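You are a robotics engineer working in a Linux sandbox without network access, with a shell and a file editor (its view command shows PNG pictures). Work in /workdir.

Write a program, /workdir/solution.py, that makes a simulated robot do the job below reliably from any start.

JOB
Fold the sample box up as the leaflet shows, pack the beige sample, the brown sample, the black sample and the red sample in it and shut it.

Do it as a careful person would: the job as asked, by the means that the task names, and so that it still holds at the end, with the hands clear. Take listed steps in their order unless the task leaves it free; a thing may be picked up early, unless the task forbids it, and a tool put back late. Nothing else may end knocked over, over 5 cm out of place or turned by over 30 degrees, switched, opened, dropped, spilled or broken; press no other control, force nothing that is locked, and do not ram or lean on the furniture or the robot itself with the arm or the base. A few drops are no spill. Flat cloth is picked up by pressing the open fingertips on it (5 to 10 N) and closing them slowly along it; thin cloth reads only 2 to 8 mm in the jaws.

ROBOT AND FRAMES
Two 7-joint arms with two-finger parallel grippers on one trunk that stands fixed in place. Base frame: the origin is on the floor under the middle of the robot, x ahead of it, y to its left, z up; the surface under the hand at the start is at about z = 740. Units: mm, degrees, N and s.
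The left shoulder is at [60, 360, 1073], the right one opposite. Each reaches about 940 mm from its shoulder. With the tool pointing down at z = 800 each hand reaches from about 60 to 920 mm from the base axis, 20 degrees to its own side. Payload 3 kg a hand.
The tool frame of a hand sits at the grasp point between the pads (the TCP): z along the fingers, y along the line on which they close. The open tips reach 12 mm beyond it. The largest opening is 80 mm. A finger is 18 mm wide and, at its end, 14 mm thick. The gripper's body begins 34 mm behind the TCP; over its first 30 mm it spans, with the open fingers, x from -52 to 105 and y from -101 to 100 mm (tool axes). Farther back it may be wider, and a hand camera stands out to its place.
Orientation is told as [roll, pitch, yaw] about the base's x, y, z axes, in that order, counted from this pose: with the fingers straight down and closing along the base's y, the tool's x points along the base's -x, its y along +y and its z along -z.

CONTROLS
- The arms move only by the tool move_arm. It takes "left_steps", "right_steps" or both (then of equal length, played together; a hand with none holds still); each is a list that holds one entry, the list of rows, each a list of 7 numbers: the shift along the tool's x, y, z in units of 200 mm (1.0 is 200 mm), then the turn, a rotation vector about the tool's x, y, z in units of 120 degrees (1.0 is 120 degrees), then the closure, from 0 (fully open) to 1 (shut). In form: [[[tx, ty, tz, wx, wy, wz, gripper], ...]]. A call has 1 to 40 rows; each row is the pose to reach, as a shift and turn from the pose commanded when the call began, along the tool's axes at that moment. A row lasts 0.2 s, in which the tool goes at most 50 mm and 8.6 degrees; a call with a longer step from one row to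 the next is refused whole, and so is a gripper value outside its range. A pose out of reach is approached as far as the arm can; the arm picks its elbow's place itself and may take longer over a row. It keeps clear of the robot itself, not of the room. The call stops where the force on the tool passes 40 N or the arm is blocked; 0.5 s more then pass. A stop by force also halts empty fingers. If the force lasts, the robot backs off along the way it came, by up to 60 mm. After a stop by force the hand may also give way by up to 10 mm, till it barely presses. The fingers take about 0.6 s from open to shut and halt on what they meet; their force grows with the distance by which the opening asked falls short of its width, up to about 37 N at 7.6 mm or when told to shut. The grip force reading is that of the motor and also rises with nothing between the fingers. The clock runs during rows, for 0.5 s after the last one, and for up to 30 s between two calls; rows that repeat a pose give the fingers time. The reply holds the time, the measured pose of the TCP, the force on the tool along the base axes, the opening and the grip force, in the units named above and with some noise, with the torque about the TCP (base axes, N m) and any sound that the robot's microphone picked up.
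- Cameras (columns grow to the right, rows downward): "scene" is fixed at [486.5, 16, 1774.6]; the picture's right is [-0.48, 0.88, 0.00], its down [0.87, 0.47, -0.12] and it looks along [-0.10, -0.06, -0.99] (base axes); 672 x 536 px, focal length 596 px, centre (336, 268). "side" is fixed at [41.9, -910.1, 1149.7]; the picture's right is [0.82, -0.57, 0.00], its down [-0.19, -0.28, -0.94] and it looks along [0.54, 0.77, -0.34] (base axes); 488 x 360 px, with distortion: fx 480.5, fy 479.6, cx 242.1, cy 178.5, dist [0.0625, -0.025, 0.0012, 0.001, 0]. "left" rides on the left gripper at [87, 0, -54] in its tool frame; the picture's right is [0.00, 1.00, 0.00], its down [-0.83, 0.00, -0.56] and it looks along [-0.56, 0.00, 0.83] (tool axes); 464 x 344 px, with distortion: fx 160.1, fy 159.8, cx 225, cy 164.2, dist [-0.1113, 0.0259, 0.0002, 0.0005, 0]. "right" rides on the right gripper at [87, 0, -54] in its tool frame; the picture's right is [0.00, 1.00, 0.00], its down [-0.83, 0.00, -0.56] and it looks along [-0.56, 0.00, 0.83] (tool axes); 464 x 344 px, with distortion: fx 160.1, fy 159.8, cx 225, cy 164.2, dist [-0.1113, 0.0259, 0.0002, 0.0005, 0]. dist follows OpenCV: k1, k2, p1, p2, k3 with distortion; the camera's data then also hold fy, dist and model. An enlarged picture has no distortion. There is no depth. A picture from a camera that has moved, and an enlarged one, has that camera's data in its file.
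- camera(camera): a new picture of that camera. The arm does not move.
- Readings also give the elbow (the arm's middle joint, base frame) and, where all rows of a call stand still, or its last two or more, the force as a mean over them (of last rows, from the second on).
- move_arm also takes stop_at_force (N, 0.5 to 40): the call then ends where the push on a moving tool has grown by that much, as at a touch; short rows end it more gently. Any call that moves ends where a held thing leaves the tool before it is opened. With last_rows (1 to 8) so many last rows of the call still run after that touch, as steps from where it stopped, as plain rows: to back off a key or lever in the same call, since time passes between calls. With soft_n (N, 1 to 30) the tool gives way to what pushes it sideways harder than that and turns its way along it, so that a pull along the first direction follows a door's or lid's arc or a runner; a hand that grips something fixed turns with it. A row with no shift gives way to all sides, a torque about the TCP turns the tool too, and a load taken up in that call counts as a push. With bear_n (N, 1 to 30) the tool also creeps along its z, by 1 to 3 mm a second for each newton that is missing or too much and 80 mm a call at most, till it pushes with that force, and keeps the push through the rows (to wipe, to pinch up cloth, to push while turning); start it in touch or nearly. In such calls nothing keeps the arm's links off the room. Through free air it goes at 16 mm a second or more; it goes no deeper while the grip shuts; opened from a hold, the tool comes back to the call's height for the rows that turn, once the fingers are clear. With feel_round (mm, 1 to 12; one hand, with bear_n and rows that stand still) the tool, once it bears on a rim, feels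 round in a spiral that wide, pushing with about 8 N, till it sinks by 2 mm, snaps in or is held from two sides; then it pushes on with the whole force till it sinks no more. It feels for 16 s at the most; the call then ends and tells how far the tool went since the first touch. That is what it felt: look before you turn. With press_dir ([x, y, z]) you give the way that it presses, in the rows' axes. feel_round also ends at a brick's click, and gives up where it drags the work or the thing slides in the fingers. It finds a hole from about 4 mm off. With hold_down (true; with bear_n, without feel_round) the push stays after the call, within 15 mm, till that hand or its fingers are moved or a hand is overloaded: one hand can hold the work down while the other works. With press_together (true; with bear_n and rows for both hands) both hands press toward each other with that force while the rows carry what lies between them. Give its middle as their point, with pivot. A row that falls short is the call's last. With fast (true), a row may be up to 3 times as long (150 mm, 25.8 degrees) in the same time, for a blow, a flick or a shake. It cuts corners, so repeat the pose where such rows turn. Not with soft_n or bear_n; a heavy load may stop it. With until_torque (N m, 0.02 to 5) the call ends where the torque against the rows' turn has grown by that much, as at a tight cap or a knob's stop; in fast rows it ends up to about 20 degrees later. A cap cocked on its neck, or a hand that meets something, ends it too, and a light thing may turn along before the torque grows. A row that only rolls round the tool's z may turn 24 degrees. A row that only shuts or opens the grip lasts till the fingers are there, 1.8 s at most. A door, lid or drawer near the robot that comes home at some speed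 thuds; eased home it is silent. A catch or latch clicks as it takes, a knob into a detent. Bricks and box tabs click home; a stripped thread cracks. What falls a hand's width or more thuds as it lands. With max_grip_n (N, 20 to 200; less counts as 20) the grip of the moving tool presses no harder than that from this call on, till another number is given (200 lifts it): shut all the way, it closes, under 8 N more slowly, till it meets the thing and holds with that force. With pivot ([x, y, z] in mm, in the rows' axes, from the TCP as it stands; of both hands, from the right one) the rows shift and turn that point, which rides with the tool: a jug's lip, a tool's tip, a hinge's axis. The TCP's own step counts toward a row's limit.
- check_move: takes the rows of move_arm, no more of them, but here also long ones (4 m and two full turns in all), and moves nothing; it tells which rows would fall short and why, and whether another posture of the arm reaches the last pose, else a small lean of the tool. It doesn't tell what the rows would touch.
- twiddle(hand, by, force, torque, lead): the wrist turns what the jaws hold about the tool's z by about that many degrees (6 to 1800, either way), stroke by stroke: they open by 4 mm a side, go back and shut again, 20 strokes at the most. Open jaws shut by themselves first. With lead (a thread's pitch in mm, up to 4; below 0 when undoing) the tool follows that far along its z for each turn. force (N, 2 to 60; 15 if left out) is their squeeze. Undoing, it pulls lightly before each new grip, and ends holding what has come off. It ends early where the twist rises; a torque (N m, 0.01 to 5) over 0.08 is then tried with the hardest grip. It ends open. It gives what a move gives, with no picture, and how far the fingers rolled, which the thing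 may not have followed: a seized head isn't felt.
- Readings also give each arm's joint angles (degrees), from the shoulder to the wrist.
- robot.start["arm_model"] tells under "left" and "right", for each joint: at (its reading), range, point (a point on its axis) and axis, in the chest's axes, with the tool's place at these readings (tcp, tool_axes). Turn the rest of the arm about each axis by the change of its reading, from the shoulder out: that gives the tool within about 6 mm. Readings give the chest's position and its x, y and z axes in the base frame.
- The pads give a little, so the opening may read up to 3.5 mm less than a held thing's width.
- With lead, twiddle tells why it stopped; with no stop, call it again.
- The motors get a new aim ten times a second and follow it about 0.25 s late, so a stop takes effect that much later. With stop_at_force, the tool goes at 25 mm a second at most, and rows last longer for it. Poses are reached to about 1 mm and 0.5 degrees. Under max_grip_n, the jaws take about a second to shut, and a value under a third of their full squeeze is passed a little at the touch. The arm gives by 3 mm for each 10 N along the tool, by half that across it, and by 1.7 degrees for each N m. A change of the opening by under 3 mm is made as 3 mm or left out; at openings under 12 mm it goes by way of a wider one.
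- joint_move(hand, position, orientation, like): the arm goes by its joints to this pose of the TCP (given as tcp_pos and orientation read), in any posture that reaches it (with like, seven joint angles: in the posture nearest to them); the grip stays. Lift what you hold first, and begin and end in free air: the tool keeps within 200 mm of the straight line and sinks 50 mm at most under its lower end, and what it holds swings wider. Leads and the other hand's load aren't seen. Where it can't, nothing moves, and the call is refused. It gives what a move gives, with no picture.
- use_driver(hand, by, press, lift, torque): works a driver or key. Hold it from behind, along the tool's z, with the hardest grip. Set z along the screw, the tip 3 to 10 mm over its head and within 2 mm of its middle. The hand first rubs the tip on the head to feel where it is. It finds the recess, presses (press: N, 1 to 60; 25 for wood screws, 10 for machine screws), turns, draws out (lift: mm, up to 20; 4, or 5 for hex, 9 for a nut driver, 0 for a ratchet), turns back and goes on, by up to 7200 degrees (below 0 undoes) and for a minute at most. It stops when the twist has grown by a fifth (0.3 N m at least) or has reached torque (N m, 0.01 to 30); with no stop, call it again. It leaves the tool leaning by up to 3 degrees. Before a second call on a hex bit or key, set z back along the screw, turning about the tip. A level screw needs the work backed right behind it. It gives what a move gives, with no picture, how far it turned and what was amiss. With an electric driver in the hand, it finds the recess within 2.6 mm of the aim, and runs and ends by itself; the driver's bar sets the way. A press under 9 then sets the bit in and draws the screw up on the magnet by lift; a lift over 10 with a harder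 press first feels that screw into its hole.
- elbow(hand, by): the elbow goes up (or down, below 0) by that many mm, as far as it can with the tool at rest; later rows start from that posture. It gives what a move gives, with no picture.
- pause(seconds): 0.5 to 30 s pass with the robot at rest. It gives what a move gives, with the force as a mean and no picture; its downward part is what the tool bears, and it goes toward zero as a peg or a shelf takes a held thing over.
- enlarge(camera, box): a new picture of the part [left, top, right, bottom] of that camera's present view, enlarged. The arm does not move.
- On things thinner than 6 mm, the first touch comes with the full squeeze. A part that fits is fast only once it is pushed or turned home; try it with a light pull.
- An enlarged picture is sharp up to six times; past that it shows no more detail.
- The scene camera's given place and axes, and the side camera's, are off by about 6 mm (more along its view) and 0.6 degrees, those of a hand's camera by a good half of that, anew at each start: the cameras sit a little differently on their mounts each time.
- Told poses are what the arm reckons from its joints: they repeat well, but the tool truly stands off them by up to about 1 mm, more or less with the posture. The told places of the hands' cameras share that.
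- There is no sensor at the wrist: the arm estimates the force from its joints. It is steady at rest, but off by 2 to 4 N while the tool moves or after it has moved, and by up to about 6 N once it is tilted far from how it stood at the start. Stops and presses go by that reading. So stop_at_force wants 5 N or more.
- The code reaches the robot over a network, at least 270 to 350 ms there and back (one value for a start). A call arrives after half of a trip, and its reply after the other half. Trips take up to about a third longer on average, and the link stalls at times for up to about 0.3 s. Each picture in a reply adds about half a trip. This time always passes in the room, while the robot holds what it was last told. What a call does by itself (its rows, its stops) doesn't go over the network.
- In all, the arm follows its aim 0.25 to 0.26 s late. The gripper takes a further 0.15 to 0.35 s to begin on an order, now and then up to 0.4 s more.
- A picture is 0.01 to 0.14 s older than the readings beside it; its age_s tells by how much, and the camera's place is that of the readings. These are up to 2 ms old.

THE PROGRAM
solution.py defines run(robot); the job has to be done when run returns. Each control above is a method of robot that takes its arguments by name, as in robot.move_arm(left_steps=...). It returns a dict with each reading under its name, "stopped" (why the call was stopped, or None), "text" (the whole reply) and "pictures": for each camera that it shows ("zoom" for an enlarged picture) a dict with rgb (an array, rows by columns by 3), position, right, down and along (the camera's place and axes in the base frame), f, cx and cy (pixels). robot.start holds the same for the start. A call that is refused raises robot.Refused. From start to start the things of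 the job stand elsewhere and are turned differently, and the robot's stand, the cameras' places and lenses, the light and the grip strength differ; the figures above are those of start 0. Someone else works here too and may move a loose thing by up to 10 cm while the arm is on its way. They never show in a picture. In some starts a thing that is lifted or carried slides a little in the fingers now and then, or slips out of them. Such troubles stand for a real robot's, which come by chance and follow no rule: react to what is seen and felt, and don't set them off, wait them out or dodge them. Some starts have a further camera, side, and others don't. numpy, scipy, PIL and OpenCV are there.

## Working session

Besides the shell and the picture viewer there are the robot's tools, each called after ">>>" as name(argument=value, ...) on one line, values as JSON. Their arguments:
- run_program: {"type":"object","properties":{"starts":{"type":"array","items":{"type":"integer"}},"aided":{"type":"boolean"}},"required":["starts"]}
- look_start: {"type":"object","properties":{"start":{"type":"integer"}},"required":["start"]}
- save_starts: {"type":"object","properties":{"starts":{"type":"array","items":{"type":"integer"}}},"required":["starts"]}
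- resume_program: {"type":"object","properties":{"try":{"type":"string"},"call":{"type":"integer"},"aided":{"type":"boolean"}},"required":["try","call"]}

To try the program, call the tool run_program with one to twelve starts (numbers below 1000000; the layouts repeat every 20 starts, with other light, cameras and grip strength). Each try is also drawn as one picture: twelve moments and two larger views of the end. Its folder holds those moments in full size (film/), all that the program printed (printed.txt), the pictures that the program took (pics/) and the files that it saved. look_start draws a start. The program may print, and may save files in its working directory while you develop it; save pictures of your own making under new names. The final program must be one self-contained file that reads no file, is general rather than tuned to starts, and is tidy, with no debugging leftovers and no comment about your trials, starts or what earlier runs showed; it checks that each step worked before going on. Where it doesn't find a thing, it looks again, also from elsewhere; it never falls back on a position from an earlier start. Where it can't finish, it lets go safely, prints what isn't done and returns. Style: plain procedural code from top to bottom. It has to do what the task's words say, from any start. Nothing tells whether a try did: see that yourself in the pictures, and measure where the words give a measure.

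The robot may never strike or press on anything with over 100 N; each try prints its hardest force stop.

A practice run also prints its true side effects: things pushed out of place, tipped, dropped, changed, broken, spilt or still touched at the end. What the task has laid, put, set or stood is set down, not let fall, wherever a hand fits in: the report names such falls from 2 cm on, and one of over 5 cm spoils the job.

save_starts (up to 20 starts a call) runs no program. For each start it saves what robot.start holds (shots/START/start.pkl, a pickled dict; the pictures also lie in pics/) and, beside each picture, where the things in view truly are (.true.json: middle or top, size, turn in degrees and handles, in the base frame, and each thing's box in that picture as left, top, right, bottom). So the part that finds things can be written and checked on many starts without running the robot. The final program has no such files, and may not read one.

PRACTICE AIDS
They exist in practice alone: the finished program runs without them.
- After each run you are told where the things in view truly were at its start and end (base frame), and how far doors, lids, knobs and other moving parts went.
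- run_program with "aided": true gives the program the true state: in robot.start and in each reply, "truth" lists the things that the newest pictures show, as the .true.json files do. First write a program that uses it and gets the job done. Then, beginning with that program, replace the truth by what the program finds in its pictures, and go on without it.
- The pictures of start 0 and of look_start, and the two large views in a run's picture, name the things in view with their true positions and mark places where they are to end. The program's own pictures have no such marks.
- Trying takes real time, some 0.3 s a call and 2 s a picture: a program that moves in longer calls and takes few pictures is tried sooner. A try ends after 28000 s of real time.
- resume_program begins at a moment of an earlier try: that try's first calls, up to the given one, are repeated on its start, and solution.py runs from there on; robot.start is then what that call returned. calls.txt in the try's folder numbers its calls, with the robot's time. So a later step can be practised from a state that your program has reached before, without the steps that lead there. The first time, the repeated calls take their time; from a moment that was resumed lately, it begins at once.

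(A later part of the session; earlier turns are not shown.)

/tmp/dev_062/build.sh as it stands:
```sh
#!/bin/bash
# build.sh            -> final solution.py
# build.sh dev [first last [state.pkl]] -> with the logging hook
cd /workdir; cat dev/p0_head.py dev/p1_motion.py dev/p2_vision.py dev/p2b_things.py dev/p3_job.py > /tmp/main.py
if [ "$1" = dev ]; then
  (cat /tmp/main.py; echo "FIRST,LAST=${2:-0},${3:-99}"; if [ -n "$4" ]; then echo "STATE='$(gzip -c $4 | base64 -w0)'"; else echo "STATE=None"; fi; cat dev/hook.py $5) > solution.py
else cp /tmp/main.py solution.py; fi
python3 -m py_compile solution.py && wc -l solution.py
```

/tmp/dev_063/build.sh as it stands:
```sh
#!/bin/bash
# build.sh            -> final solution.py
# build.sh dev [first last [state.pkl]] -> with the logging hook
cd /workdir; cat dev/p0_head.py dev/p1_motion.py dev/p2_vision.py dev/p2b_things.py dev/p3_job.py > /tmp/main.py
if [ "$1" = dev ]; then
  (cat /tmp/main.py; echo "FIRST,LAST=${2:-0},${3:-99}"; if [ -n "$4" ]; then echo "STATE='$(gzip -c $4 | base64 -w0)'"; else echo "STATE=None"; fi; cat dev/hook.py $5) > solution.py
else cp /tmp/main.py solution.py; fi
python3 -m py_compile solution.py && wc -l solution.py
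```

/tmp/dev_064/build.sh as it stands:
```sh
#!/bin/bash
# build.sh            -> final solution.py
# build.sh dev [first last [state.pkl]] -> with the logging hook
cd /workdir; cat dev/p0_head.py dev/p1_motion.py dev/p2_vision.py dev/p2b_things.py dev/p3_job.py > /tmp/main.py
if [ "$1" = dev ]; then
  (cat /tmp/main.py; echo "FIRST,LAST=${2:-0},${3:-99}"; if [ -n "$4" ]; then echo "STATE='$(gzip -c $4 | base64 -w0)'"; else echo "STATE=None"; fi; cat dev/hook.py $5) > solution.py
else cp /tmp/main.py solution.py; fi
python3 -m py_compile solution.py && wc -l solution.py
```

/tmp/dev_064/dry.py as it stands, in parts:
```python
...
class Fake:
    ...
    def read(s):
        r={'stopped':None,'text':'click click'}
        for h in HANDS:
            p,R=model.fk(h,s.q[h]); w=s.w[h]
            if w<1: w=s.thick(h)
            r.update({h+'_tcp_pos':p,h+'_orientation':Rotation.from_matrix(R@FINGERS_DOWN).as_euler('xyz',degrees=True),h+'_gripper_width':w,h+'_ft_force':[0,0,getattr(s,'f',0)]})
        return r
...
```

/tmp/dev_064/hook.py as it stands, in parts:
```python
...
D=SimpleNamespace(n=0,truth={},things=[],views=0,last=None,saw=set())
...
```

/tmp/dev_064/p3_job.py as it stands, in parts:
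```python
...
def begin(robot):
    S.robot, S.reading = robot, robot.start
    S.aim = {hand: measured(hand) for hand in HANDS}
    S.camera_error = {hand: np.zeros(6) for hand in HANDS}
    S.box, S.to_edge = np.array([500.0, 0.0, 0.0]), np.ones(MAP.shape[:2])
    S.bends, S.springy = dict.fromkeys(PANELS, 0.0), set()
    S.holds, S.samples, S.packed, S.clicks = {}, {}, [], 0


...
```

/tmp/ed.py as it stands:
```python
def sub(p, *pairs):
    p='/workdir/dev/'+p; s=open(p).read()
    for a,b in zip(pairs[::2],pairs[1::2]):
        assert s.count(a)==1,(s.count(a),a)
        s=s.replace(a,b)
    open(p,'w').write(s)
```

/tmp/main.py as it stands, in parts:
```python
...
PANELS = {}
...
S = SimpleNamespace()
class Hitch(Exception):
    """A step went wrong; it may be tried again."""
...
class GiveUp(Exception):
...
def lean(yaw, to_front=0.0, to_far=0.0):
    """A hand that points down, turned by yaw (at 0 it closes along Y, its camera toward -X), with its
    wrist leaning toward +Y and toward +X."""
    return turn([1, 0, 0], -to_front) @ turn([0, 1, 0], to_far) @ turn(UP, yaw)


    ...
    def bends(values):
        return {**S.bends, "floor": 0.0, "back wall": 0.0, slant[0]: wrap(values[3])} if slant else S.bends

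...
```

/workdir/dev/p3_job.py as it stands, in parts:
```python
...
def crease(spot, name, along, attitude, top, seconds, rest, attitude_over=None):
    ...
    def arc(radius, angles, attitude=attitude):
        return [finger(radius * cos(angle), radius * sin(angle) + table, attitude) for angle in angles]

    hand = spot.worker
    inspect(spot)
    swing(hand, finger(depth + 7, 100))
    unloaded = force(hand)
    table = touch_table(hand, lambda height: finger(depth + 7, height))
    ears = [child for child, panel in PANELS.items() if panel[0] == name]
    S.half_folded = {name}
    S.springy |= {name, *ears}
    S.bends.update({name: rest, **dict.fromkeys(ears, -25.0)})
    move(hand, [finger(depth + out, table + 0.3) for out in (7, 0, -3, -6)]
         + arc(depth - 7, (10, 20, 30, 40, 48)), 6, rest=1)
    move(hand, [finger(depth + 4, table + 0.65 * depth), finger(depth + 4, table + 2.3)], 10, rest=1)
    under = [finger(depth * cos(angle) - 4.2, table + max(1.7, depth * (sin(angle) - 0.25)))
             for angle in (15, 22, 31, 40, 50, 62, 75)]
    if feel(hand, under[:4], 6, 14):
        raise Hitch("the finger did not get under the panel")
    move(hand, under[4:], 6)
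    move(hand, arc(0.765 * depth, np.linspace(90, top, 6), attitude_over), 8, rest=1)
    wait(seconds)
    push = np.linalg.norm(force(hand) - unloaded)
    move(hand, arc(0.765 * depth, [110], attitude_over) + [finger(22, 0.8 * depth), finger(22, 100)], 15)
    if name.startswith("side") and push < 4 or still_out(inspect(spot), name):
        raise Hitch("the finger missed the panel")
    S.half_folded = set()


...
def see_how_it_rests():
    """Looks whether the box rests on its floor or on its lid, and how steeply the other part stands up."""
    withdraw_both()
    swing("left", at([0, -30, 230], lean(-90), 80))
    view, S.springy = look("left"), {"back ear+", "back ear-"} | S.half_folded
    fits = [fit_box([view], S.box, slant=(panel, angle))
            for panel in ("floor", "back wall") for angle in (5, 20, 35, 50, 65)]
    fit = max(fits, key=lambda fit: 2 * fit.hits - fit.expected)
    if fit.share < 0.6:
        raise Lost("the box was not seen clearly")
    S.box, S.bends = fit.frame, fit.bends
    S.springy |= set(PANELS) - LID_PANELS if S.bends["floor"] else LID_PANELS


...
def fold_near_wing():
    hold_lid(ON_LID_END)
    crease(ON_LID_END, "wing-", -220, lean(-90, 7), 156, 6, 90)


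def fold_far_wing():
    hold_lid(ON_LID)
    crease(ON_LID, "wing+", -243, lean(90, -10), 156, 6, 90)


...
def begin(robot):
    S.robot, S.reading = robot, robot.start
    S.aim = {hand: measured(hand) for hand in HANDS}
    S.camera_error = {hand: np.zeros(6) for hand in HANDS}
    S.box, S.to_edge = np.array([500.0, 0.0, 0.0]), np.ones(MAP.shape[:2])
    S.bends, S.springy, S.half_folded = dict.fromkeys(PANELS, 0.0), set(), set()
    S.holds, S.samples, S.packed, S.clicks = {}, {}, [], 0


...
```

View /tmp/v.png

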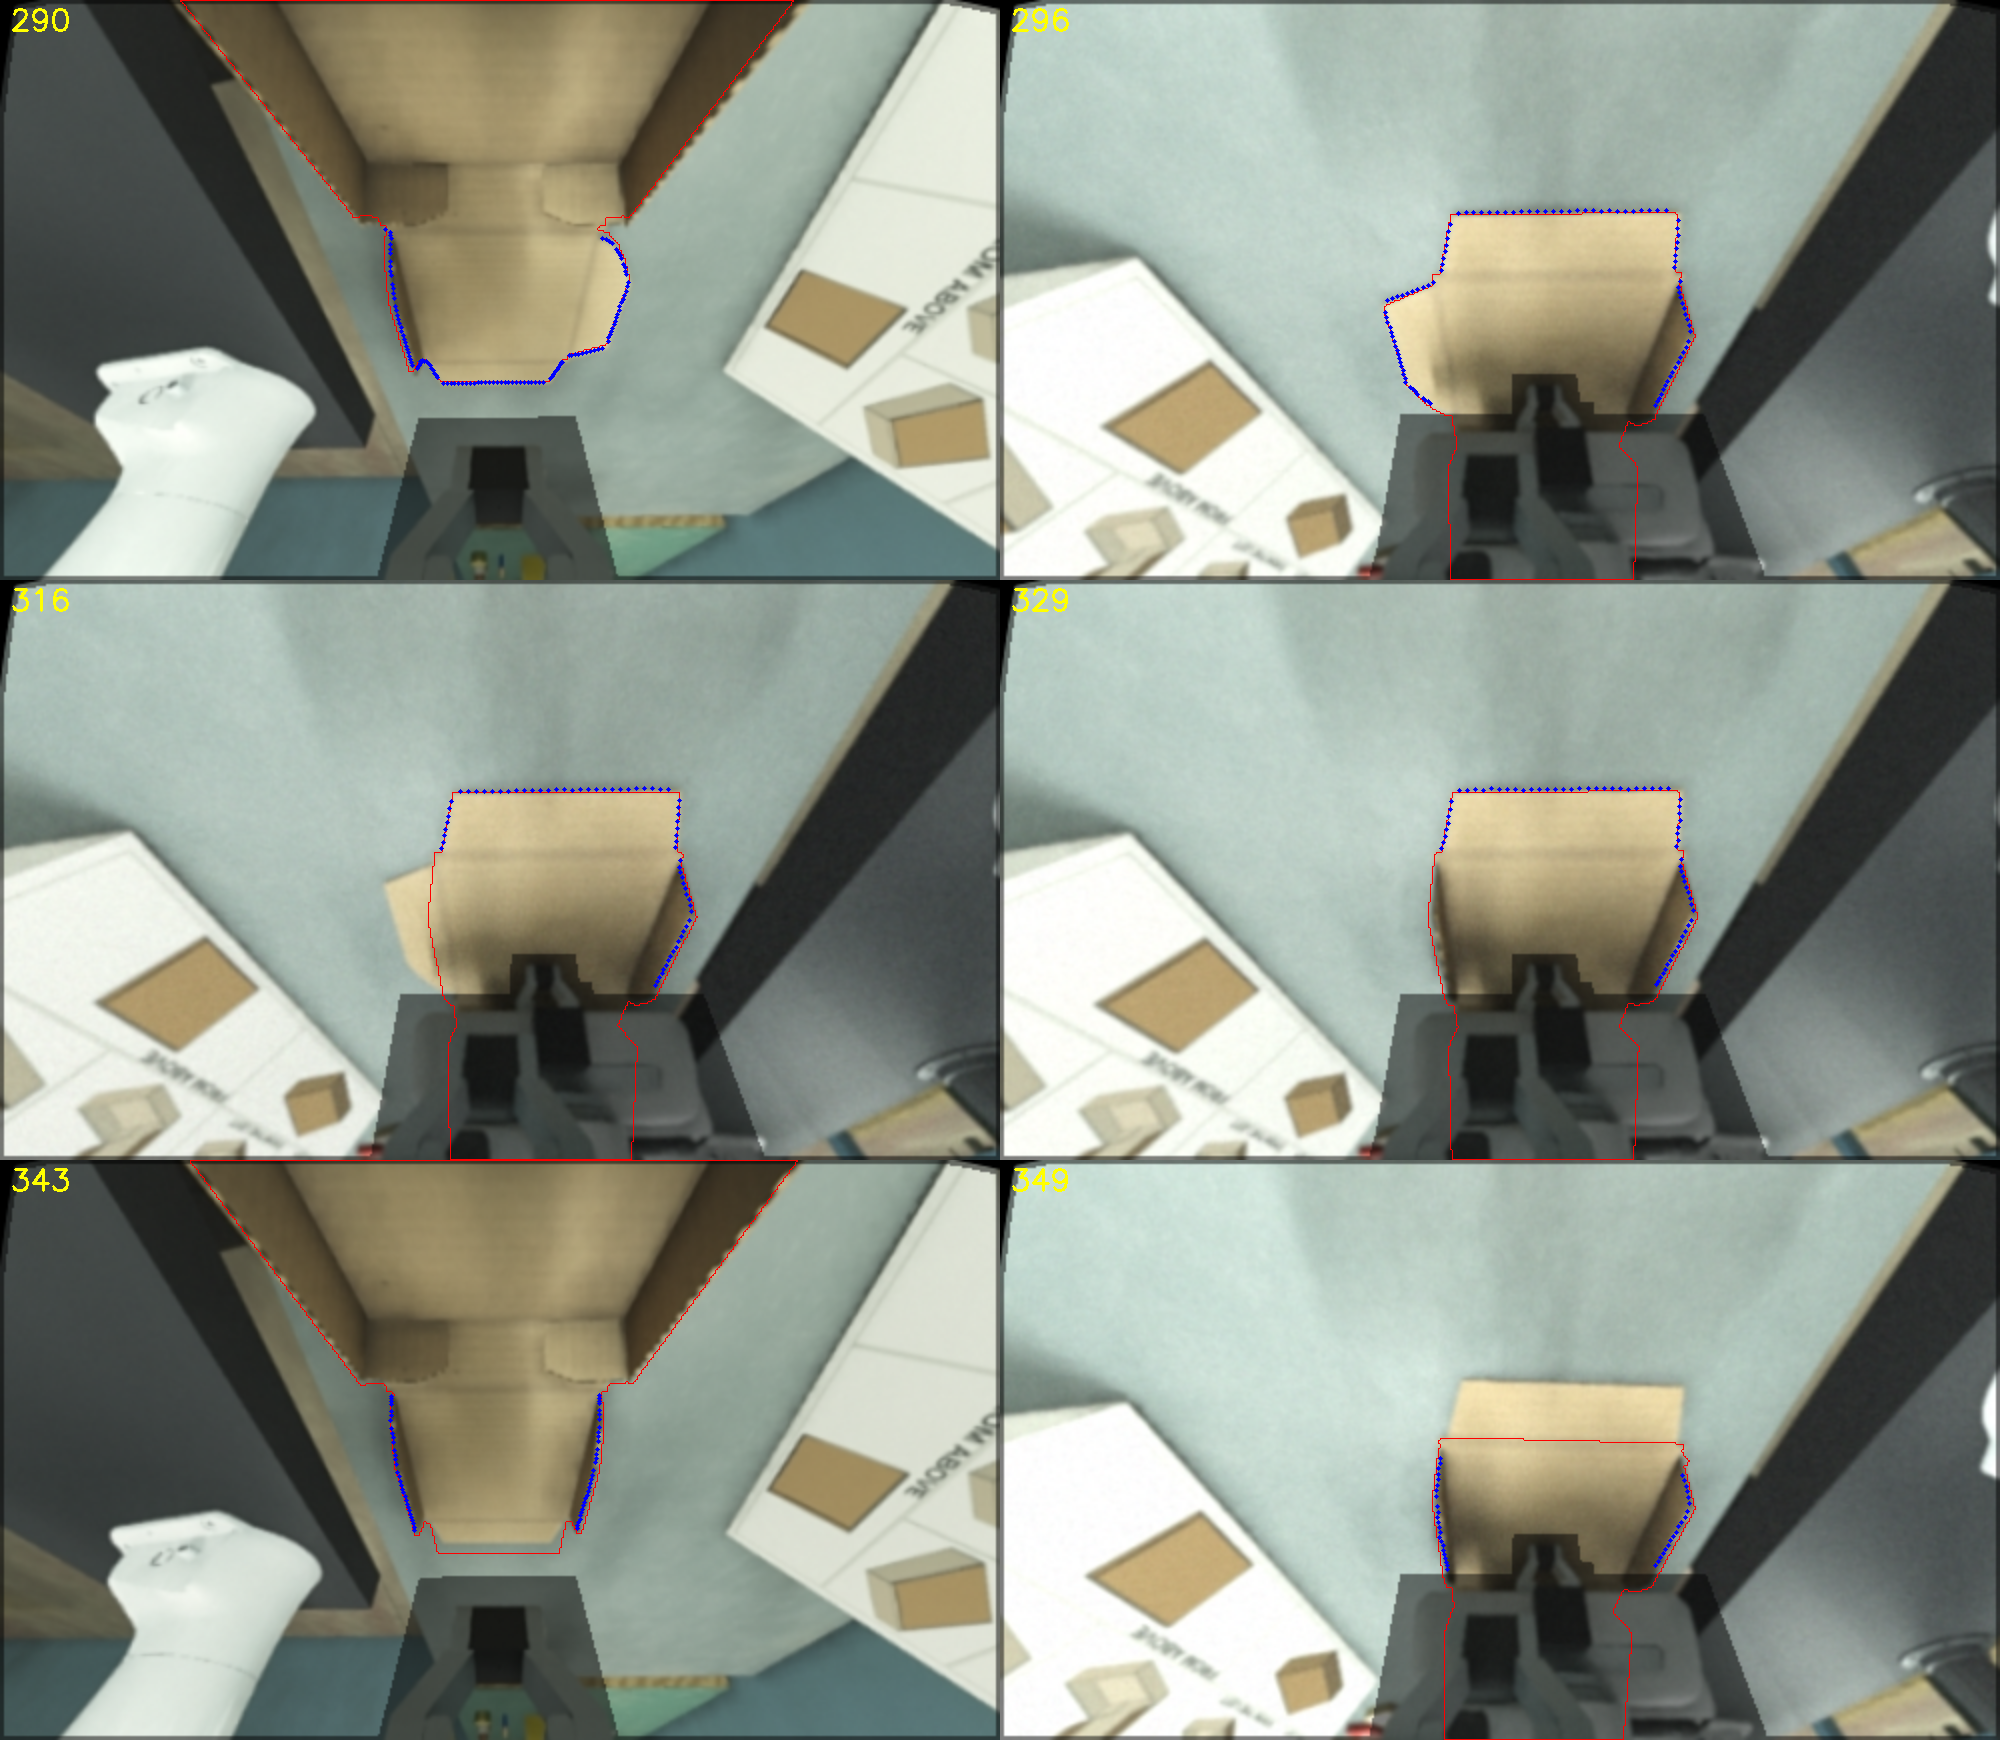

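```bash
cd /workdir; python3 - <<'E'
exec(open('/tmp/ed.py').read())
sub('p3_job.py',
 '''    ears = [child for child, panel in PANELS.items() if panel[0] == name]
    S.half_folded = {name}
    S.springy |= {name, *ears}
    S.bends.update({name: rest, **dict.fromkeys(ears, -25.0)})
''','''    ears = [child for child, panel in PANELS.items() if panel[0] == name]
    S.springy |= {name, *ears}
''',
 '''    move(hand, under[4:], 6)
''','''    move(hand, under[4:], 6)
    S.bends.update({name: rest, **dict.fromkeys(ears, -25.0)})
''',
 '''        raise Hitch("the finger missed the panel")
    S.half_folded = set()
''','''        S.bends.update(dict.fromkeys((name, *ears), 0.0))
        raise Hitch("the finger missed the panel")
''',
 ''' | S.half_folded
''','''
''',
 '''    S.bends, S.springy, S.half_folded = dict.fromkeys(PANELS, 0.0), set(), set()
''','''    S.bends, S.springy = dict.fromkeys(PANELS, 0.0), set()
''',
 'lean(-90, 7), 156, 6, 90)','lean(-90, 7), 156, 6, 92)',
 'lean(90, -10), 156, 6, 90)','lean(90, -10), 156, 6, 92)')
E
diff /tmp/dev_064/p3_job.py dev/p3_job.py
cat > /tmp/inj.py <<'E'
# injected hitches: 1 = before the drag, 3 = after the lift, 5 = half way over
_move=move; D.plan=None; D.cnt=0; D.frame=None
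def move(hand,way,step=45.0,**k):
    f=sys._getframe(1)
    if f.f_code.co_name=='crease':
        if D.plan is None: D.plan={'side+':[3],'side-':[],'wing-':[3],'wing+':[],'flap':[1,3]} if S.work[0]<400 else {'side+':[],'side-':[1],'wing-':[],'wing+':[4],'flap':[4]}
        if f is not D.frame: D.frame,D.cnt=f,0
        D.cnt+=1; plan=D.plan[f.f_locals['name']]
        if plan and plan[0]==D.cnt:
            plan.pop(0)
            if D.cnt==4: _move(hand,way[:2],step,**k)
            raise Hitch(f'injected {D.cnt}')
    return _move(hand,way,step,**k)
E
dev/build.sh dev 0 99 "" /tmp/inj.py
```

```text
263c263
< ON_LID_END = SimpleNamespace(hand="right", point=(20, -270), attitude=lean(90, -19), opening=0, lookout=(-268, 80),
---
> ON_LID_END = SimpleNamespace(hand="right", point=(14, -270), attitude=lean(90, -19, 7), opening=0, lookout=(-268, 80),
272c272,273
<         return at([*spot.point, height], spot.attitude, spot.opening)
---
>         corner = np.abs(spot.attitude[2, :2]) @ [9, 14]
>         return at([*spot.point, height + corner], spot.attitude, spot.opening)
280c281
<     settle(hand, [fingers(spot.lookout[1] - 30), fingers(9.5)])
---
>     settle(hand, [fingers(spot.lookout[1] - 30), fingers(7.5)])
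282c283
<     move(hand, fingers(4 - 0.3 * HOLD_FORCE), 3, may_stop=True)
---
>     move(hand, fingers(2.2 - 0.3 * HOLD_FORCE), 3, may_stop=True)
338d338
<     S.bends.update({name: rest, **dict.fromkeys(ears, -25.0)})
346a347
>     S.bends.update({name: rest, **dict.fromkeys(ears, -25.0)})
351a353
>         S.bends.update(dict.fromkeys((name, *ears), 0.0))
360c362,363
<     """Swings an ear in between the sides with the pad of the outer finger."""
---
>     """Swings an ear in between the sides with the pad of the outer finger.  Close to the shoulder, the hand
>     comes down with its wrist leaning away from there."""
369,371c372,373
<     swing(hand, pad(-28, 44, 100, 6, 80), droop=70 if across < 0 and S.box[0] < 450 else 35)
<     if hand == "right" and across < 0 and S.box[0] < 400:
<         settle(hand, pad(-28, 44, 13, 6, 80), 25)
---
>     if across < 0 and S.box[0] < 450:
>         settle(hand, [pad(-37, 44, height, tilt, 80) for height, tilt in ((80, -14), (55, -14), (13, 0))], 25)
372a375
>         swing(hand, pad(-28, 44, 100, 6, 80))
562c565
<     crease(ON_LID_END, "wing-", -220, lean(-90, 7), 156, 6, 90)
---
>     crease(ON_LID_END, "wing-", -220, lean(-90, 7), 156, 6, 92)
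567c570
<     crease(ON_LID, "wing+", -243, lean(90, -10), 156, 6, 90)
---
>     crease(ON_LID, "wing+", -243, lean(90, -10), 156, 6, 92)
1598 solution.py
```

>>> run_program(starts=[125,165,130,161,179,160], aided=true)

```text
start 125: the program ran to its end; ended at 907 s after 418 calls; force stops 2, the hardest at 40 N; side effects: none; picture: runs/075_start125/film.png
truly, at the start (base frame, mm): sample box middle [388.0, -197.0, 741.0], turned 174.0 degrees; sample middle [542.0, 206.0, 749.0], turned 38.0 degrees; sample box inside top [388.0, -199.0, 743.0], turned 174.0 degrees; sample middle [336.0, 262.0, 749.0], turned 175.0 degrees; sample middle [448.0, 137.0, 749.0], turned 74.0 degrees; sample middle [356.0, 118.0, 749.0], turned -160.0 degrees; sample box left side middle [498.0, -209.0, 741.0], turned to 0.0 degrees (shut 90.0, open 0.0); leaflet middle [706.0, -84.0, 873.0], turned -83.0 degrees; sample box left back ear middle [486.0, -313.0, 741.0], turned to 0.0 degrees (shut 90.0, open 0.0); sample box left front ear middle [509.0, -102.0, 741.0], turned to -0.0 degrees (shut 90.0, open 0.0); sample box back wall middle [377.0, -302.0, 741.0], turned to -0.0 degrees (shut 90.0, open 0.0); sample box left lid wing middle [465.0, -415.0, 741.0], turned to 0.0 degrees (shut 90.0, open 0.0); sample box inner wall middle [405.0, -40.0, 741.0], turned to 0.0 degrees (shut 90.0, open 0.0); sample box front wall middle [400.0, -93.0, 741.0], turned to -0.0 degrees (shut 90.0, open 0.0); sample box wall top middle [403.0, -66.0, 741.0], turned to -0.0 degrees (shut 90.0, open 0.0); sample box lid middle [366.0, -401.0, 741.0], turned to 0.0 degrees (shut 90.0, open 0.0)
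truly, at the end (base frame, mm): sample box middle [365.0, -12.0, 789.0], turned 178.0 degrees; sample middle [600.0, 250.0, 749.0], turned 38.0 degrees; sample box inside top [365.0, -15.0, 789.0], turned 178.0 degrees; sample middle [450.0, 300.0, 749.0], turned 175.0 degrees; sample middle [551.0, 349.0, 749.0], turned 74.0 degrees; sample middle [661.0, 349.0, 749.0], turned -160.0 degrees; sample box lid flap middle [354.0, -297.0, 748.0], turned to 18.5 degrees (shut 90.0, open 0.0); sample box left lid wing middle [439.0, -209.0, 760.0], turned to 91.3 degrees (shut 90.0, open 0.0); sample box left front ear middle [424.0, 35.0, 854.0], turned to 89.6 degrees (shut 90.0, open 0.0); sample box front wall middle [367.0, 40.0, 856.0], turned to 89.4 degrees (shut 90.0, open 0.0); sample box inner wall middle [367.0, 34.0, 852.0], turned to 91.0 degrees (shut 90.0, open 0.0); sample box wall top middle [367.0, 24.0, 873.0], turned to 88.1 degrees (shut 90.0, open 0.0); sample box lid middle [358.0, -202.0, 742.0], turned to -0.3 degrees (shut 90.0, open 0.0); sample box right front ear middle [310.0, 40.0, 854.0], turned to 89.6 degrees (shut 90.0, open 0.0); sample box right lid wing middle [276.0, -202.0, 760.0], turned to 92.2 degrees (shut 90.0, open 0.0); sample box left side middle [451.0, -30.0, 808.0], turned to 89.7 degrees (shut 90.0, open 0.0)
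truly, parts that move: sample box left side turns from 90 (shut) to 0 (open) degrees: 0 at the start, 0 to 155.2 on the way, 89.7 at the end; sample box left back ear turns from 90 (shut) to 0 (open) degrees: 0 at the start, -60.6 to 158.2 on the way, 85.1 at the end; sample box left front ear turns from 90 (shut) to 0 (open) degrees: -0 at the start, -58.6 to 159 on the way, 89.6 at the end; sample box back wall turns from 90 (shut) to 0 (open) degrees: -0 at the start, -0.2 to 88.7 on the way, 35.7 at the end; sample box left lid wing turns from 90 (shut) to 0 (open) degrees: 0 at the start, 0 to 154.6 on the way, 91.3 at the end; sample box inner wall turns from 90 (shut) to 0 (open) degrees: 0 at the start, 0 to 110.7 on the way, 91 at the end; sample box front wall turns from 90 (shut) to 0 (open) degrees: -0 at the start, -0 to 91.2 on the way, 89.4 at the end; sample box wall top turns from 90 (shut) to 0 (open) degrees: -0 at the start, -0.5 to 97.4 on the way, 88.1 at the end
fold a side up: injected 3
fold the near wing: injected 3
fold the flap: injected 1
fold the flap: injected 3
fold the flap: the card has moved under the holding hand
fold the flap: the card has moved under the holding hand
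fold the flap: the card has moved under the holding hand
Stopped: could not fold the flap.  Not done: folding the wings and the flap, packing the samples, shutting the lid.

start 165: the program ran to its end; ended at 889 s after 427 calls; force stops 4, the hardest at 40 N; side effects: none; picture: runs/075_start165/film.png
truly, at the start (base frame, mm): sample box middle [388.0, -197.0, 741.0], turned 174.0 degrees; sample middle [542.0, 206.0, 749.0], turned 38.0 degrees; sample box inside top [388.0, -199.0, 743.0], turned 174.0 degrees; sample middle [336.0, 262.0, 749.0], turned 175.0 degrees; sample middle [448.0, 137.0, 749.0], turned 74.0 degrees; sample middle [356.0, 118.0, 749.0], turned -160.0 degrees; leaflet middle [706.0, -83.0, 873.0], turned -83.0 degrees; sample box left side middle [498.0, -209.0, 741.0], turned to 0.0 degrees (shut 90.0, open 0.0); sample box left back ear middle [486.0, -313.0, 741.0], turned to 0.0 degrees (shut 90.0, open 0.0); sample box left front ear middle [509.0, -102.0, 741.0], turned to -0.0 degrees (shut 90.0, open 0.0); sample box left lid wing middle [465.0, -415.0, 741.0], turned to 0.0 degrees (shut 90.0, open 0.0); sample box back wall middle [377.0, -302.0, 741.0], turned to -0.0 degrees (shut 90.0, open 0.0); sample box front wall middle [400.0, -92.0, 741.0], turned to -0.0 degrees (shut 90.0, open 0.0); sample box lid middle [366.0, -401.0, 741.0], turned to 0.0 degrees (shut 90.0, open 0.0); sample box wall top middle [403.0, -66.0, 741.0], turned to -0.0 degrees (shut 90.0, open 0.0); sample box inner wall middle [406.0, -39.0, 741.0], turned to 0.0 degrees (shut 90.0, open 0.0)
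truly, at the end (base frame, mm): sample box middle [366.0, -11.0, 788.0], turned 178.0 degrees; sample middle [601.0, 250.0, 749.0], turned 38.0 degrees; sample box inside top [365.0, -13.0, 788.0], turned 178.0 degrees; sample middle [450.0, 299.0, 749.0], turned 175.0 degrees; sample middle [551.0, 350.0, 749.0], turned 74.0 degrees; sample middle [661.0, 348.0, 749.0], turned -160.0 degrees; sample box lid flap middle [355.0, -296.0, 748.0], turned to 19.1 degrees (shut 90.0, open 0.0); sample box left lid wing middle [440.0, -207.0, 760.0], turned to 92.0 degrees (shut 90.0, open 0.0); sample box left front ear middle [425.0, 38.0, 852.0], turned to 89.6 degrees (shut 90.0, open 0.0); sample box front wall middle [367.0, 43.0, 854.0], turned to 89.4 degrees (shut 90.0, open 0.0); sample box inner wall middle [367.0, 37.0, 851.0], turned to 93.2 degrees (shut 90.0, open 0.0); sample box wall top middle [367.0, 27.0, 872.0], turned to 85.9 degrees (shut 90.0, open 0.0); sample box lid middle [359.0, -201.0, 742.0], turned to -0.3 degrees (shut 90.0, open 0.0); sample box right front ear middle [310.0, 42.0, 852.0], turned to 89.6 degrees (shut 90.0, open 0.0); sample box right lid wing middle [277.0, -201.0, 760.0], turned to 91.9 degrees (shut 90.0, open 0.0); sample box left side middle [452.0, -27.0, 807.0], turned to 89.8 degrees (shut 90.0, open 0.0)
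truly, parts that move: sample box left side turns from 90 (shut) to 0 (open) degrees: 0 at the start, 0 to 155 on the way, 89.8 at the end; sample box left back ear turns from 90 (shut) to 0 (open) degrees: 0 at the start, -60.1 to 158.9 on the way, 85.2 at the end; sample box left front ear turns from 90 (shut) to 0 (open) degrees: -0 at the start, -57.7 to 157.2 on the way, 89.6 at the end; sample box left lid wing turns from 90 (shut) to 0 (open) degrees: 0 at the start, 0 to 155.9 on the way, 92 at the end; sample box back wall turns from 90 (shut) to 0 (open) degrees: -0 at the start, -0.2 to 88.1 on the way, 35 at the end; sample box front wall turns from 90 (shut) to 0 (open) degrees: -0 at the start, -0 to 90.6 on the way, 89.4 at the end; sample box lid turns from 90 (shut) to 0 (open) degrees: 0 at the start, -1.6 to 0.2 on the way, -0.3 at the end; sample box wall top turns from 90 (shut) to 0 (open) degrees: -0 at the start, -0.6 to 98 on the way, 85.9 at the end
fold a side up: injected 3
fold the near wing: injected 3
fold the flap: injected 1
fold the flap: injected 3
fold the flap: the card has moved under the holding hand
fold the flap: the card has moved under the holding hand
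fold the flap: the card has moved under the holding hand
Stopped: could not fold the flap.  Not done: folding the wings and the flap, packing the samples, shutting the lid.

start 130: the program ran to its end; ended at 885 s after 407 calls; force stops 1, the hardest at 40 N; side effects: none; picture: runs/075_start130/film.png
truly, at the start (base frame, mm): sample box middle [433.0, -218.0, 741.0], turned 162.0 degrees; sample middle [584.0, 112.0, 749.0], turned -11.0 degrees; sample box inside top [432.0, -220.0, 743.0], turned 162.0 degrees; sample middle [447.0, 320.0, 749.0], turned -104.0 degrees; sample middle [462.0, 149.0, 749.0], turned -7.0 degrees; sample middle [339.0, 40.0, 749.0], turned -68.0 degrees; sample box left side middle [538.0, -252.0, 741.0], turned to 0.0 degrees (shut 90.0, open 0.0); sample box left front ear middle [570.0, -149.0, 741.0], turned to -0.0 degrees (shut 90.0, open 0.0); sample box left back ear middle [505.0, -351.0, 741.0], turned to 0.0 degrees (shut 90.0, open 0.0); sample box front wall middle [465.0, -118.0, 741.0], turned to -0.0 degrees (shut 90.0, open 0.0); leaflet middle [815.0, -184.0, 873.0], turned -82.0 degrees; sample box wall top middle [473.0, -92.0, 741.0], turned to -0.0 degrees (shut 90.0, open 0.0); sample box back wall middle [400.0, -318.0, 741.0], turned to -0.0 degrees (shut 90.0, open 0.0); sample box inner wall middle [481.0, -67.0, 741.0], turned to 0.0 degrees (shut 90.0, open 0.0); sample box left lid wing middle [464.0, -447.0, 741.0], turned to 0.0 degrees (shut 90.0, open 0.0); sample box right side middle [328.0, -184.0, 741.0], turned to 0.0 degrees (shut 90.0, open 0.0)
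truly, at the end (base frame, mm): sample box middle [447.0, -24.0, 788.0], turned 176.0 degrees; sample middle [680.0, 151.0, 749.0], turned -10.0 degrees; sample box inside top [447.0, -26.0, 789.0], turned 176.0 degrees; sample middle [447.0, 320.0, 749.0], turned -104.0 degrees; sample middle [562.0, 280.0, 749.0], turned -10.0 degrees; sample middle [672.0, 258.0, 749.0], turned -69.0 degrees; sample box lid flap middle [429.0, -303.0, 755.0], turned to 46.1 degrees (shut 90.0, open 0.0); sample box left lid wing middle [515.0, -222.0, 760.0], turned to 92.1 degrees (shut 90.0, open 0.0); sample box lid middle [434.0, -214.0, 742.0], turned to -0.3 degrees (shut 90.0, open 0.0); sample box front wall middle [451.0, 29.0, 855.0], turned to 89.4 degrees (shut 90.0, open 0.0); sample box right lid wing middle [354.0, -212.0, 760.0], turned to 95.7 degrees (shut 90.0, open 0.0); sample box inner wall middle [450.0, 23.0, 851.0], turned to 90.9 degrees (shut 90.0, open 0.0); sample box left front ear middle [508.0, 23.0, 853.0], turned to 89.6 degrees (shut 90.0, open 0.0); sample box wall top middle [450.0, 13.0, 872.0], turned to 88.2 degrees (shut 90.0, open 0.0); sample box right front ear middle [393.0, 30.0, 853.0], turned to 89.6 degrees (shut 90.0, open 0.0); sample box left back ear middle [502.0, -107.0, 761.0], turned to 85.2 degrees (shut 90.0, open 0.0)
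truly, parts that move: sample box left side turns from 90 (shut) to 0 (open) degrees: 0 at the start, 0 to 153.5 on the way, 89.8 at the end; sample box left front ear turns from 90 (shut) to 0 (open) degrees: -0 at the start, -54.3 to 157.2 on the way, 89.6 at the end; sample box left back ear turns from 90 (shut) to 0 (open) degrees: 0 at the start, -54.4 to 158.4 on the way, 85.2 at the end; sample box front wall turns from 90 (shut) to 0 (open) degrees: -0 at the start, -0 to 90.8 on the way, 89.4 at the end; sample box wall top turns from 90 (shut) to 0 (open) degrees: -0 at the start, -0.5 to 97.9 on the way, 88.2 at the end; sample box back wall turns from 90 (shut) to 0 (open) degrees: -0 at the start, -0.1 to 88 on the way, 35.4 at the end; sample box inner wall turns from 90 (shut) to 0 (open) degrees: 0 at the start, 0 to 108.3 on the way, 90.9 at the end; sample box left lid wing turns from 90 (shut) to 0 (open) degrees: 0 at the start, 0 to 156 on the way, 92.1 at the end
fold a side up: injected 1
fold the far wing: injected 4
fold the flap: injected 4
fold the flap: the card has moved under the holding hand
fold the flap: the card has moved under the holding hand
fold the flap: the card has moved under the holding hand
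fold the flap: the card has moved under the holding hand
Stopped: could not fold the flap.  Not done: folding the wings and the flap, packing the samples, shutting the lid.

start 161: the program ran to its end; ended at 955 s after 456 calls; force stops 6, the hardest at 40 N; side effects: none; picture: runs/075_start161/film.png
truly, at the start (base frame, mm): sample box middle [358.0, -285.0, 741.0], turned -177.0 degrees; sample middle [443.0, -17.0, 749.0], turned -157.0 degrees; sample box inside top [358.0, -287.0, 743.0], turned -177.0 degrees; sample middle [361.0, 87.0, 749.0], turned -63.0 degrees; sample middle [345.0, 219.0, 749.0], turned 116.0 degrees; sample middle [609.0, 140.0, 749.0], turned 36.0 degrees; sample box left side middle [468.0, -280.0, 741.0], turned to 0.0 degrees (shut 90.0, open 0.0); sample box left back ear middle [473.0, -384.0, 741.0], turned to 0.0 degrees (shut 90.0, open 0.0); sample box left front ear middle [463.0, -172.0, 741.0], turned to -0.0 degrees (shut 90.0, open 0.0); leaflet middle [734.0, -181.0, 873.0], turned -90.0 degrees; sample box back wall middle [363.0, -390.0, 741.0], turned to -0.0 degrees (shut 90.0, open 0.0); sample box front wall middle [353.0, -180.0, 741.0], turned to -0.0 degrees (shut 90.0, open 0.0); sample box wall top middle [352.0, -153.0, 741.0], turned to -0.0 degrees (shut 90.0, open 0.0); sample box left lid wing middle [468.0, -488.0, 741.0], turned to 0.0 degrees (shut 90.0, open 0.0); sample box inner wall middle [351.0, -126.0, 741.0], turned to 0.0 degrees (shut 90.0, open 0.0); sample box lid middle [368.0, -490.0, 741.0], turned to 0.0 degrees (shut 90.0, open 0.0)
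truly, at the end (base frame, mm): sample box middle [396.0, -19.0, 788.0], turned 179.0 degrees; sample middle [680.0, 260.0, 749.0], turned -157.0 degrees; sample box inside top [396.0, -21.0, 789.0], turned 179.0 degrees; sample middle [560.0, 290.0, 749.0], turned -70.0 degrees; sample middle [451.0, 290.0, 749.0], turned 116.0 degrees; sample middle [630.0, 159.0, 749.0], turned 37.0 degrees; sample box lid flap middle [389.0, -304.0, 747.0], turned to 17.6 degrees (shut 90.0, open 0.0); sample box left lid wing middle [473.0, -215.0, 760.0], turned to 90.8 degrees (shut 90.0, open 0.0); sample box left front ear middle [455.0, 30.0, 853.0], turned to 89.6 degrees (shut 90.0, open 0.0); sample box front wall middle [397.0, 34.0, 855.0], turned to 89.4 degrees (shut 90.0, open 0.0); sample box lid middle [391.0, -210.0, 742.0], turned to -0.3 degrees (shut 90.0, open 0.0); sample box inner wall middle [397.0, 28.0, 851.0], turned to 90.8 degrees (shut 90.0, open 0.0); sample box wall top middle [397.0, 18.0, 872.0], turned to 88.4 degrees (shut 90.0, open 0.0); sample box right front ear middle [340.0, 33.0, 853.0], turned to 89.6 degrees (shut 90.0, open 0.0); sample box right lid wing middle [310.0, -211.0, 760.0], turned to 92.3 degrees (shut 90.0, open 0.0); leaflet middle [734.0, -181.0, 873.0], turned -90.0 degrees
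truly, parts that move: sample box left side turns from 90 (shut) to 0 (open) degrees: 0 at the start, 0 to 155.7 on the way, 89.9 at the end; sample box left back ear turns from 90 (shut) to 0 (open) degrees: 0 at the start, -62.2 to 160.4 on the way, 85.6 at the end; sample box left front ear turns from 90 (shut) to 0 (open) degrees: -0 at the start, -62.1 to 155.4 on the way, 89.6 at the end; sample box back wall turns from 90 (shut) to 0 (open) degrees: -0 at the start, -0.1 to 87.5 on the way, 35.3 at the end; sample box front wall turns from 90 (shut) to 0 (open) degrees: -0 at the start, -0 to 90.6 on the way, 89.4 at the end; sample box wall top turns from 90 (shut) to 0 (open) degrees: -0 at the start, -0.5 to 98.2 on the way, 88.4 at the end; sample box left lid wing turns from 90 (shut) to 0 (open) degrees: 0 at the start, 0 to 154 on the way, 90.8 at the end; sample box inner wall turns from 90 (shut) to 0 (open) degrees: 0 at the start, 0 to 107.9 on the way, 90.8 at the end
fold a side up: injected 3
fold the near wing: injected 3
fold the flap: injected 1
fold the flap: injected 3
fold the flap: the card has moved under the holding hand
fold the flap: the card has moved under the holding hand
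fold the flap: the card has moved under the holding hand
Stopped: could not fold the flap.  Not done: folding the wings and the flap, packing the samples, shutting the lid.

start 179: the program ran to its end; ended at 911 s after 431 calls; force stops 1, the hardest at 40 N; side effects: none; picture: runs/075_start179/film.png
truly, at the start (base frame, mm): sample box middle [660.0, -255.0, 741.0], turned 173.0 degrees; sample middle [799.0, 26.0, 749.0], turned 10.0 degrees; sample box inside top [660.0, -256.0, 743.0], turned 173.0 degrees; sample middle [615.0, 87.0, 749.0], turned -107.0 degrees; sample middle [643.0, 247.0, 749.0], turned -47.0 degrees; sample middle [765.0, 253.0, 749.0], turned -84.0 degrees; sample box right side middle [551.0, -242.0, 741.0], turned to 0.0 degrees (shut 90.0, open 0.0); sample box right front ear middle [563.0, -135.0, 741.0], turned to -0.0 degrees (shut 90.0, open 0.0); sample box right back ear middle [539.0, -346.0, 741.0], turned to 0.0 degrees (shut 90.0, open 0.0); sample box front wall middle [672.0, -150.0, 741.0], turned to -0.0 degrees (shut 90.0, open 0.0); sample box wall top middle [675.0, -123.0, 741.0], turned to -0.0 degrees (shut 90.0, open 0.0); sample box inner wall middle [678.0, -97.0, 741.0], turned to 0.0 degrees (shut 90.0, open 0.0); sample box back wall middle [648.0, -359.0, 741.0], turned to -0.0 degrees (shut 90.0, open 0.0); sample box right lid wing middle [537.0, -450.0, 741.0], turned to 0.0 degrees (shut 90.0, open 0.0); sample box left side middle [770.0, -267.0, 741.0], turned to 0.0 degrees (shut 90.0, open 0.0); sample box left front ear middle [782.0, -161.0, 741.0], turned to -0.0 degrees (shut 90.0, open 0.0)
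truly, at the end (base frame, mm): sample box middle [653.0, -31.0, 788.0], turned 175.0 degrees; sample middle [711.0, 350.0, 749.0], turned 10.0 degrees; sample box inside top [653.0, -33.0, 788.0], turned 175.0 degrees; sample middle [583.0, 351.0, 749.0], turned -107.0 degrees; sample middle [641.0, 279.0, 749.0], turned -47.0 degrees; sample middle [770.0, 280.0, 749.0], turned -87.0 degrees; sample box lid flap middle [627.0, -310.0, 756.0], turned to 47.2 degrees (shut 90.0, open 0.0); sample box right lid wing middle [554.0, -216.0, 760.0], turned to 91.9 degrees (shut 90.0, open 0.0); sample box lid middle [635.0, -221.0, 742.0], turned to -0.4 degrees (shut 90.0, open 0.0); sample box right front ear middle [600.0, 25.0, 852.0], turned to 89.6 degrees (shut 90.0, open 0.0); sample box left lid wing middle [716.0, -231.0, 760.0], turned to 91.3 degrees (shut 90.0, open 0.0); sample box front wall middle [658.0, 23.0, 854.0], turned to 89.4 degrees (shut 90.0, open 0.0); sample box inner wall middle [657.0, 16.0, 851.0], turned to 94.1 degrees (shut 90.0, open 0.0); sample box wall top middle [656.0, 7.0, 872.0], turned to 85.0 degrees (shut 90.0, open 0.0); sample box left front ear middle [715.0, 14.0, 852.0], turned to 89.6 degrees (shut 90.0, open 0.0); sample box right back ear middle [586.0, -105.0, 761.0], turned to 85.2 degrees (shut 90.0, open 0.0)
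truly, parts that move: sample box right side turns from 90 (shut) to 0 (open) degrees: 0 at the start, 0 to 153.4 on the way, 89.8 at the end; sample box right front ear turns from 90 (shut) to 0 (open) degrees: -0 at the start, -54.4 to 158.6 on the way, 89.6 at the end; sample box right back ear turns from 90 (shut) to 0 (open) degrees: 0 at the start, -54.3 to 156.5 on the way, 85.2 at the end; sample box front wall turns from 90 (shut) to 0 (open) degrees: -0 at the start, -0 to 91.3 on the way, 89.4 at the end; sample box wall top turns from 90 (shut) to 0 (open) degrees: -0 at the start, -0.5 to 98.1 on the way, 85 at the end; sample box inner wall turns from 90 (shut) to 0 (open) degrees: 0 at the start, 0 to 107 on the way, 94.1 at the end; sample box back wall turns from 90 (shut) to 0 (open) degrees: -0 at the start, -0 to 87.7 on the way, 35 at the end; sample box right lid wing turns from 90 (shut) to 0 (open) degrees: 0 at the start, 0 to 155.9 on the way, 91.9 at the end
move the red sample aside: the sample slipped out of the fingers
fold a side up: injected 1
fold the far wing: injected 4
fold the flap: injected 4
fold the flap: the card has moved under the holding hand
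fold the flap: the card has moved under the holding hand
fold the flap: the card has moved under the holding hand
fold the flap: the card has moved under the holding hand
Stopped: could not fold the flap.  Not done: folding the wings and the flap, packing the samples, shutting the lid.

start 160: the program ran to its end; ended at 876 s after 408 calls; force stops 1, the hardest at 40 N; side effects: none; picture: runs/075_start160/film.png
truly, at the start (base frame, mm): sample box middle [405.0, -167.0, 741.0], turned -169.0 degrees; sample middle [653.0, 170.0, 749.0], turned -1.0 degrees; sample box inside top [406.0, -168.0, 743.0], turned -169.0 degrees; sample middle [431.0, 160.0, 749.0], turned -92.0 degrees; sample middle [575.0, 78.0, 749.0], turned 35.0 degrees; sample middle [629.0, -69.0, 749.0], turned -152.0 degrees; sample box left back ear middle [533.0, -248.0, 741.0], turned to 0.0 degrees (shut 90.0, open 0.0); sample box back wall middle [426.0, -270.0, 741.0], turned to -0.0 degrees (shut 90.0, open 0.0); sample box left lid wing middle [544.0, -352.0, 741.0], turned to 0.0 degrees (shut 90.0, open 0.0); sample box lid middle [445.0, -368.0, 741.0], turned to 0.0 degrees (shut 90.0, open 0.0); leaflet middle [727.0, -374.0, 873.0], turned -98.0 degrees; sample box left side middle [513.0, -145.0, 741.0], turned to 0.0 degrees (shut 90.0, open 0.0); sample box lid flap middle [464.0, -462.0, 741.0], turned to 0.0 degrees (shut 90.0, open 0.0); sample box right back ear middle [318.0, -291.0, 741.0], turned to 0.0 degrees (shut 90.0, open 0.0); sample box right lid wing middle [348.0, -390.0, 741.0], turned to 0.0 degrees (shut 90.0, open 0.0); sample box right side middle [297.0, -188.0, 741.0], turned to 0.0 degrees (shut 90.0, open 0.0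)
truly, at the end (base frame, mm): sample box middle [409.0, -21.0, 790.0], turned 180.0 degrees; sample middle [653.0, 170.0, 749.0], turned -1.0 degrees; sample box inside top [409.0, -24.0, 790.0], turned 180.0 degrees; sample middle [451.0, 280.0, 749.0], turned -93.0 degrees; sample middle [740.0, 98.0, 749.0], turned 36.0 degrees; sample middle [759.0, 209.0, 749.0], turned -153.0 degrees; sample box lid flap middle [408.0, -300.0, 755.0], turned to 47.0 degrees (shut 90.0, open 0.0); leaflet middle [727.0, -374.0, 873.0], turned -98.0 degrees; sample box left lid wing middle [490.0, -214.0, 760.0], turned to 92.1 degrees (shut 90.0, open 0.0); sample box left front ear middle [467.0, 28.0, 855.0], turned to 89.6 degrees (shut 90.0, open 0.0); sample box front wall middle [409.0, 31.0, 857.0], turned to 89.4 degrees (shut 90.0, open 0.0); sample box lid middle [409.0, -211.0, 742.0], turned to -0.3 degrees (shut 90.0, open 0.0); sample box inner wall middle [409.0, 25.0, 853.0], turned to 92.4 degrees (shut 90.0, open 0.0); sample box wall top middle [409.0, 14.0, 874.0], turned to 86.7 degrees (shut 90.0, open 0.0); sample box right lid wing middle [327.0, -214.0, 760.0], turned to 92.0 degrees (shut 90.0, open 0.0); sample box right front ear middle [351.0, 28.0, 855.0], turned to 89.6 degrees (shut 90.0, open 0.0)
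truly, parts that move: sample box left back ear turns from 90 (shut) to 0 (open) degrees: 0 at the start, -30.7 to 157.4 on the way, 84.6 at the end; sample box back wall turns from 90 (shut) to 0 (open) degrees: -0 at the start, -0 to 88.4 on the way, 36.4 at the end; sample box left lid wing turns from 90 (shut) to 0 (open) degrees: 0 at the start, 0 to 155.9 on the way, 92.1 at the end; sample box lid turns from 90 (shut) to 0 (open) degrees: 0 at the start, -0.3 to 0.1 on the way, -0.3 at the end; sample box left side turns from 90 (shut) to 0 (open) degrees: 0 at the start, 0 to 147.4 on the way, 89 at the end; sample box lid flap turns from 90 (shut) to 0 (open) degrees: 0 at the start, 0 to 94.4 on the way, 47 at the end; sample box right back ear turns from 90 (shut) to 0 (open) degrees: 0 at the start, -54.9 to 157.8 on the way, 85.3 at the end; sample box right lid wing turns from 90 (shut) to 0 (open) degrees: 0 at the start, 0 to 156 on the way, 92 at the end
fold a side up: injected 1
fold the far wing: injected 4
fold the flap: injected 4
fold the flap: the card has moved under the holding hand
fold the flap: the card has moved under the holding hand
fold the flap: the card has moved under the holding hand
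fold the flap: the card has moved under the holding hand
Stopped: could not fold the flap.  Not done: folding the wings and the flap, packing the samples, shutting the lid.
```

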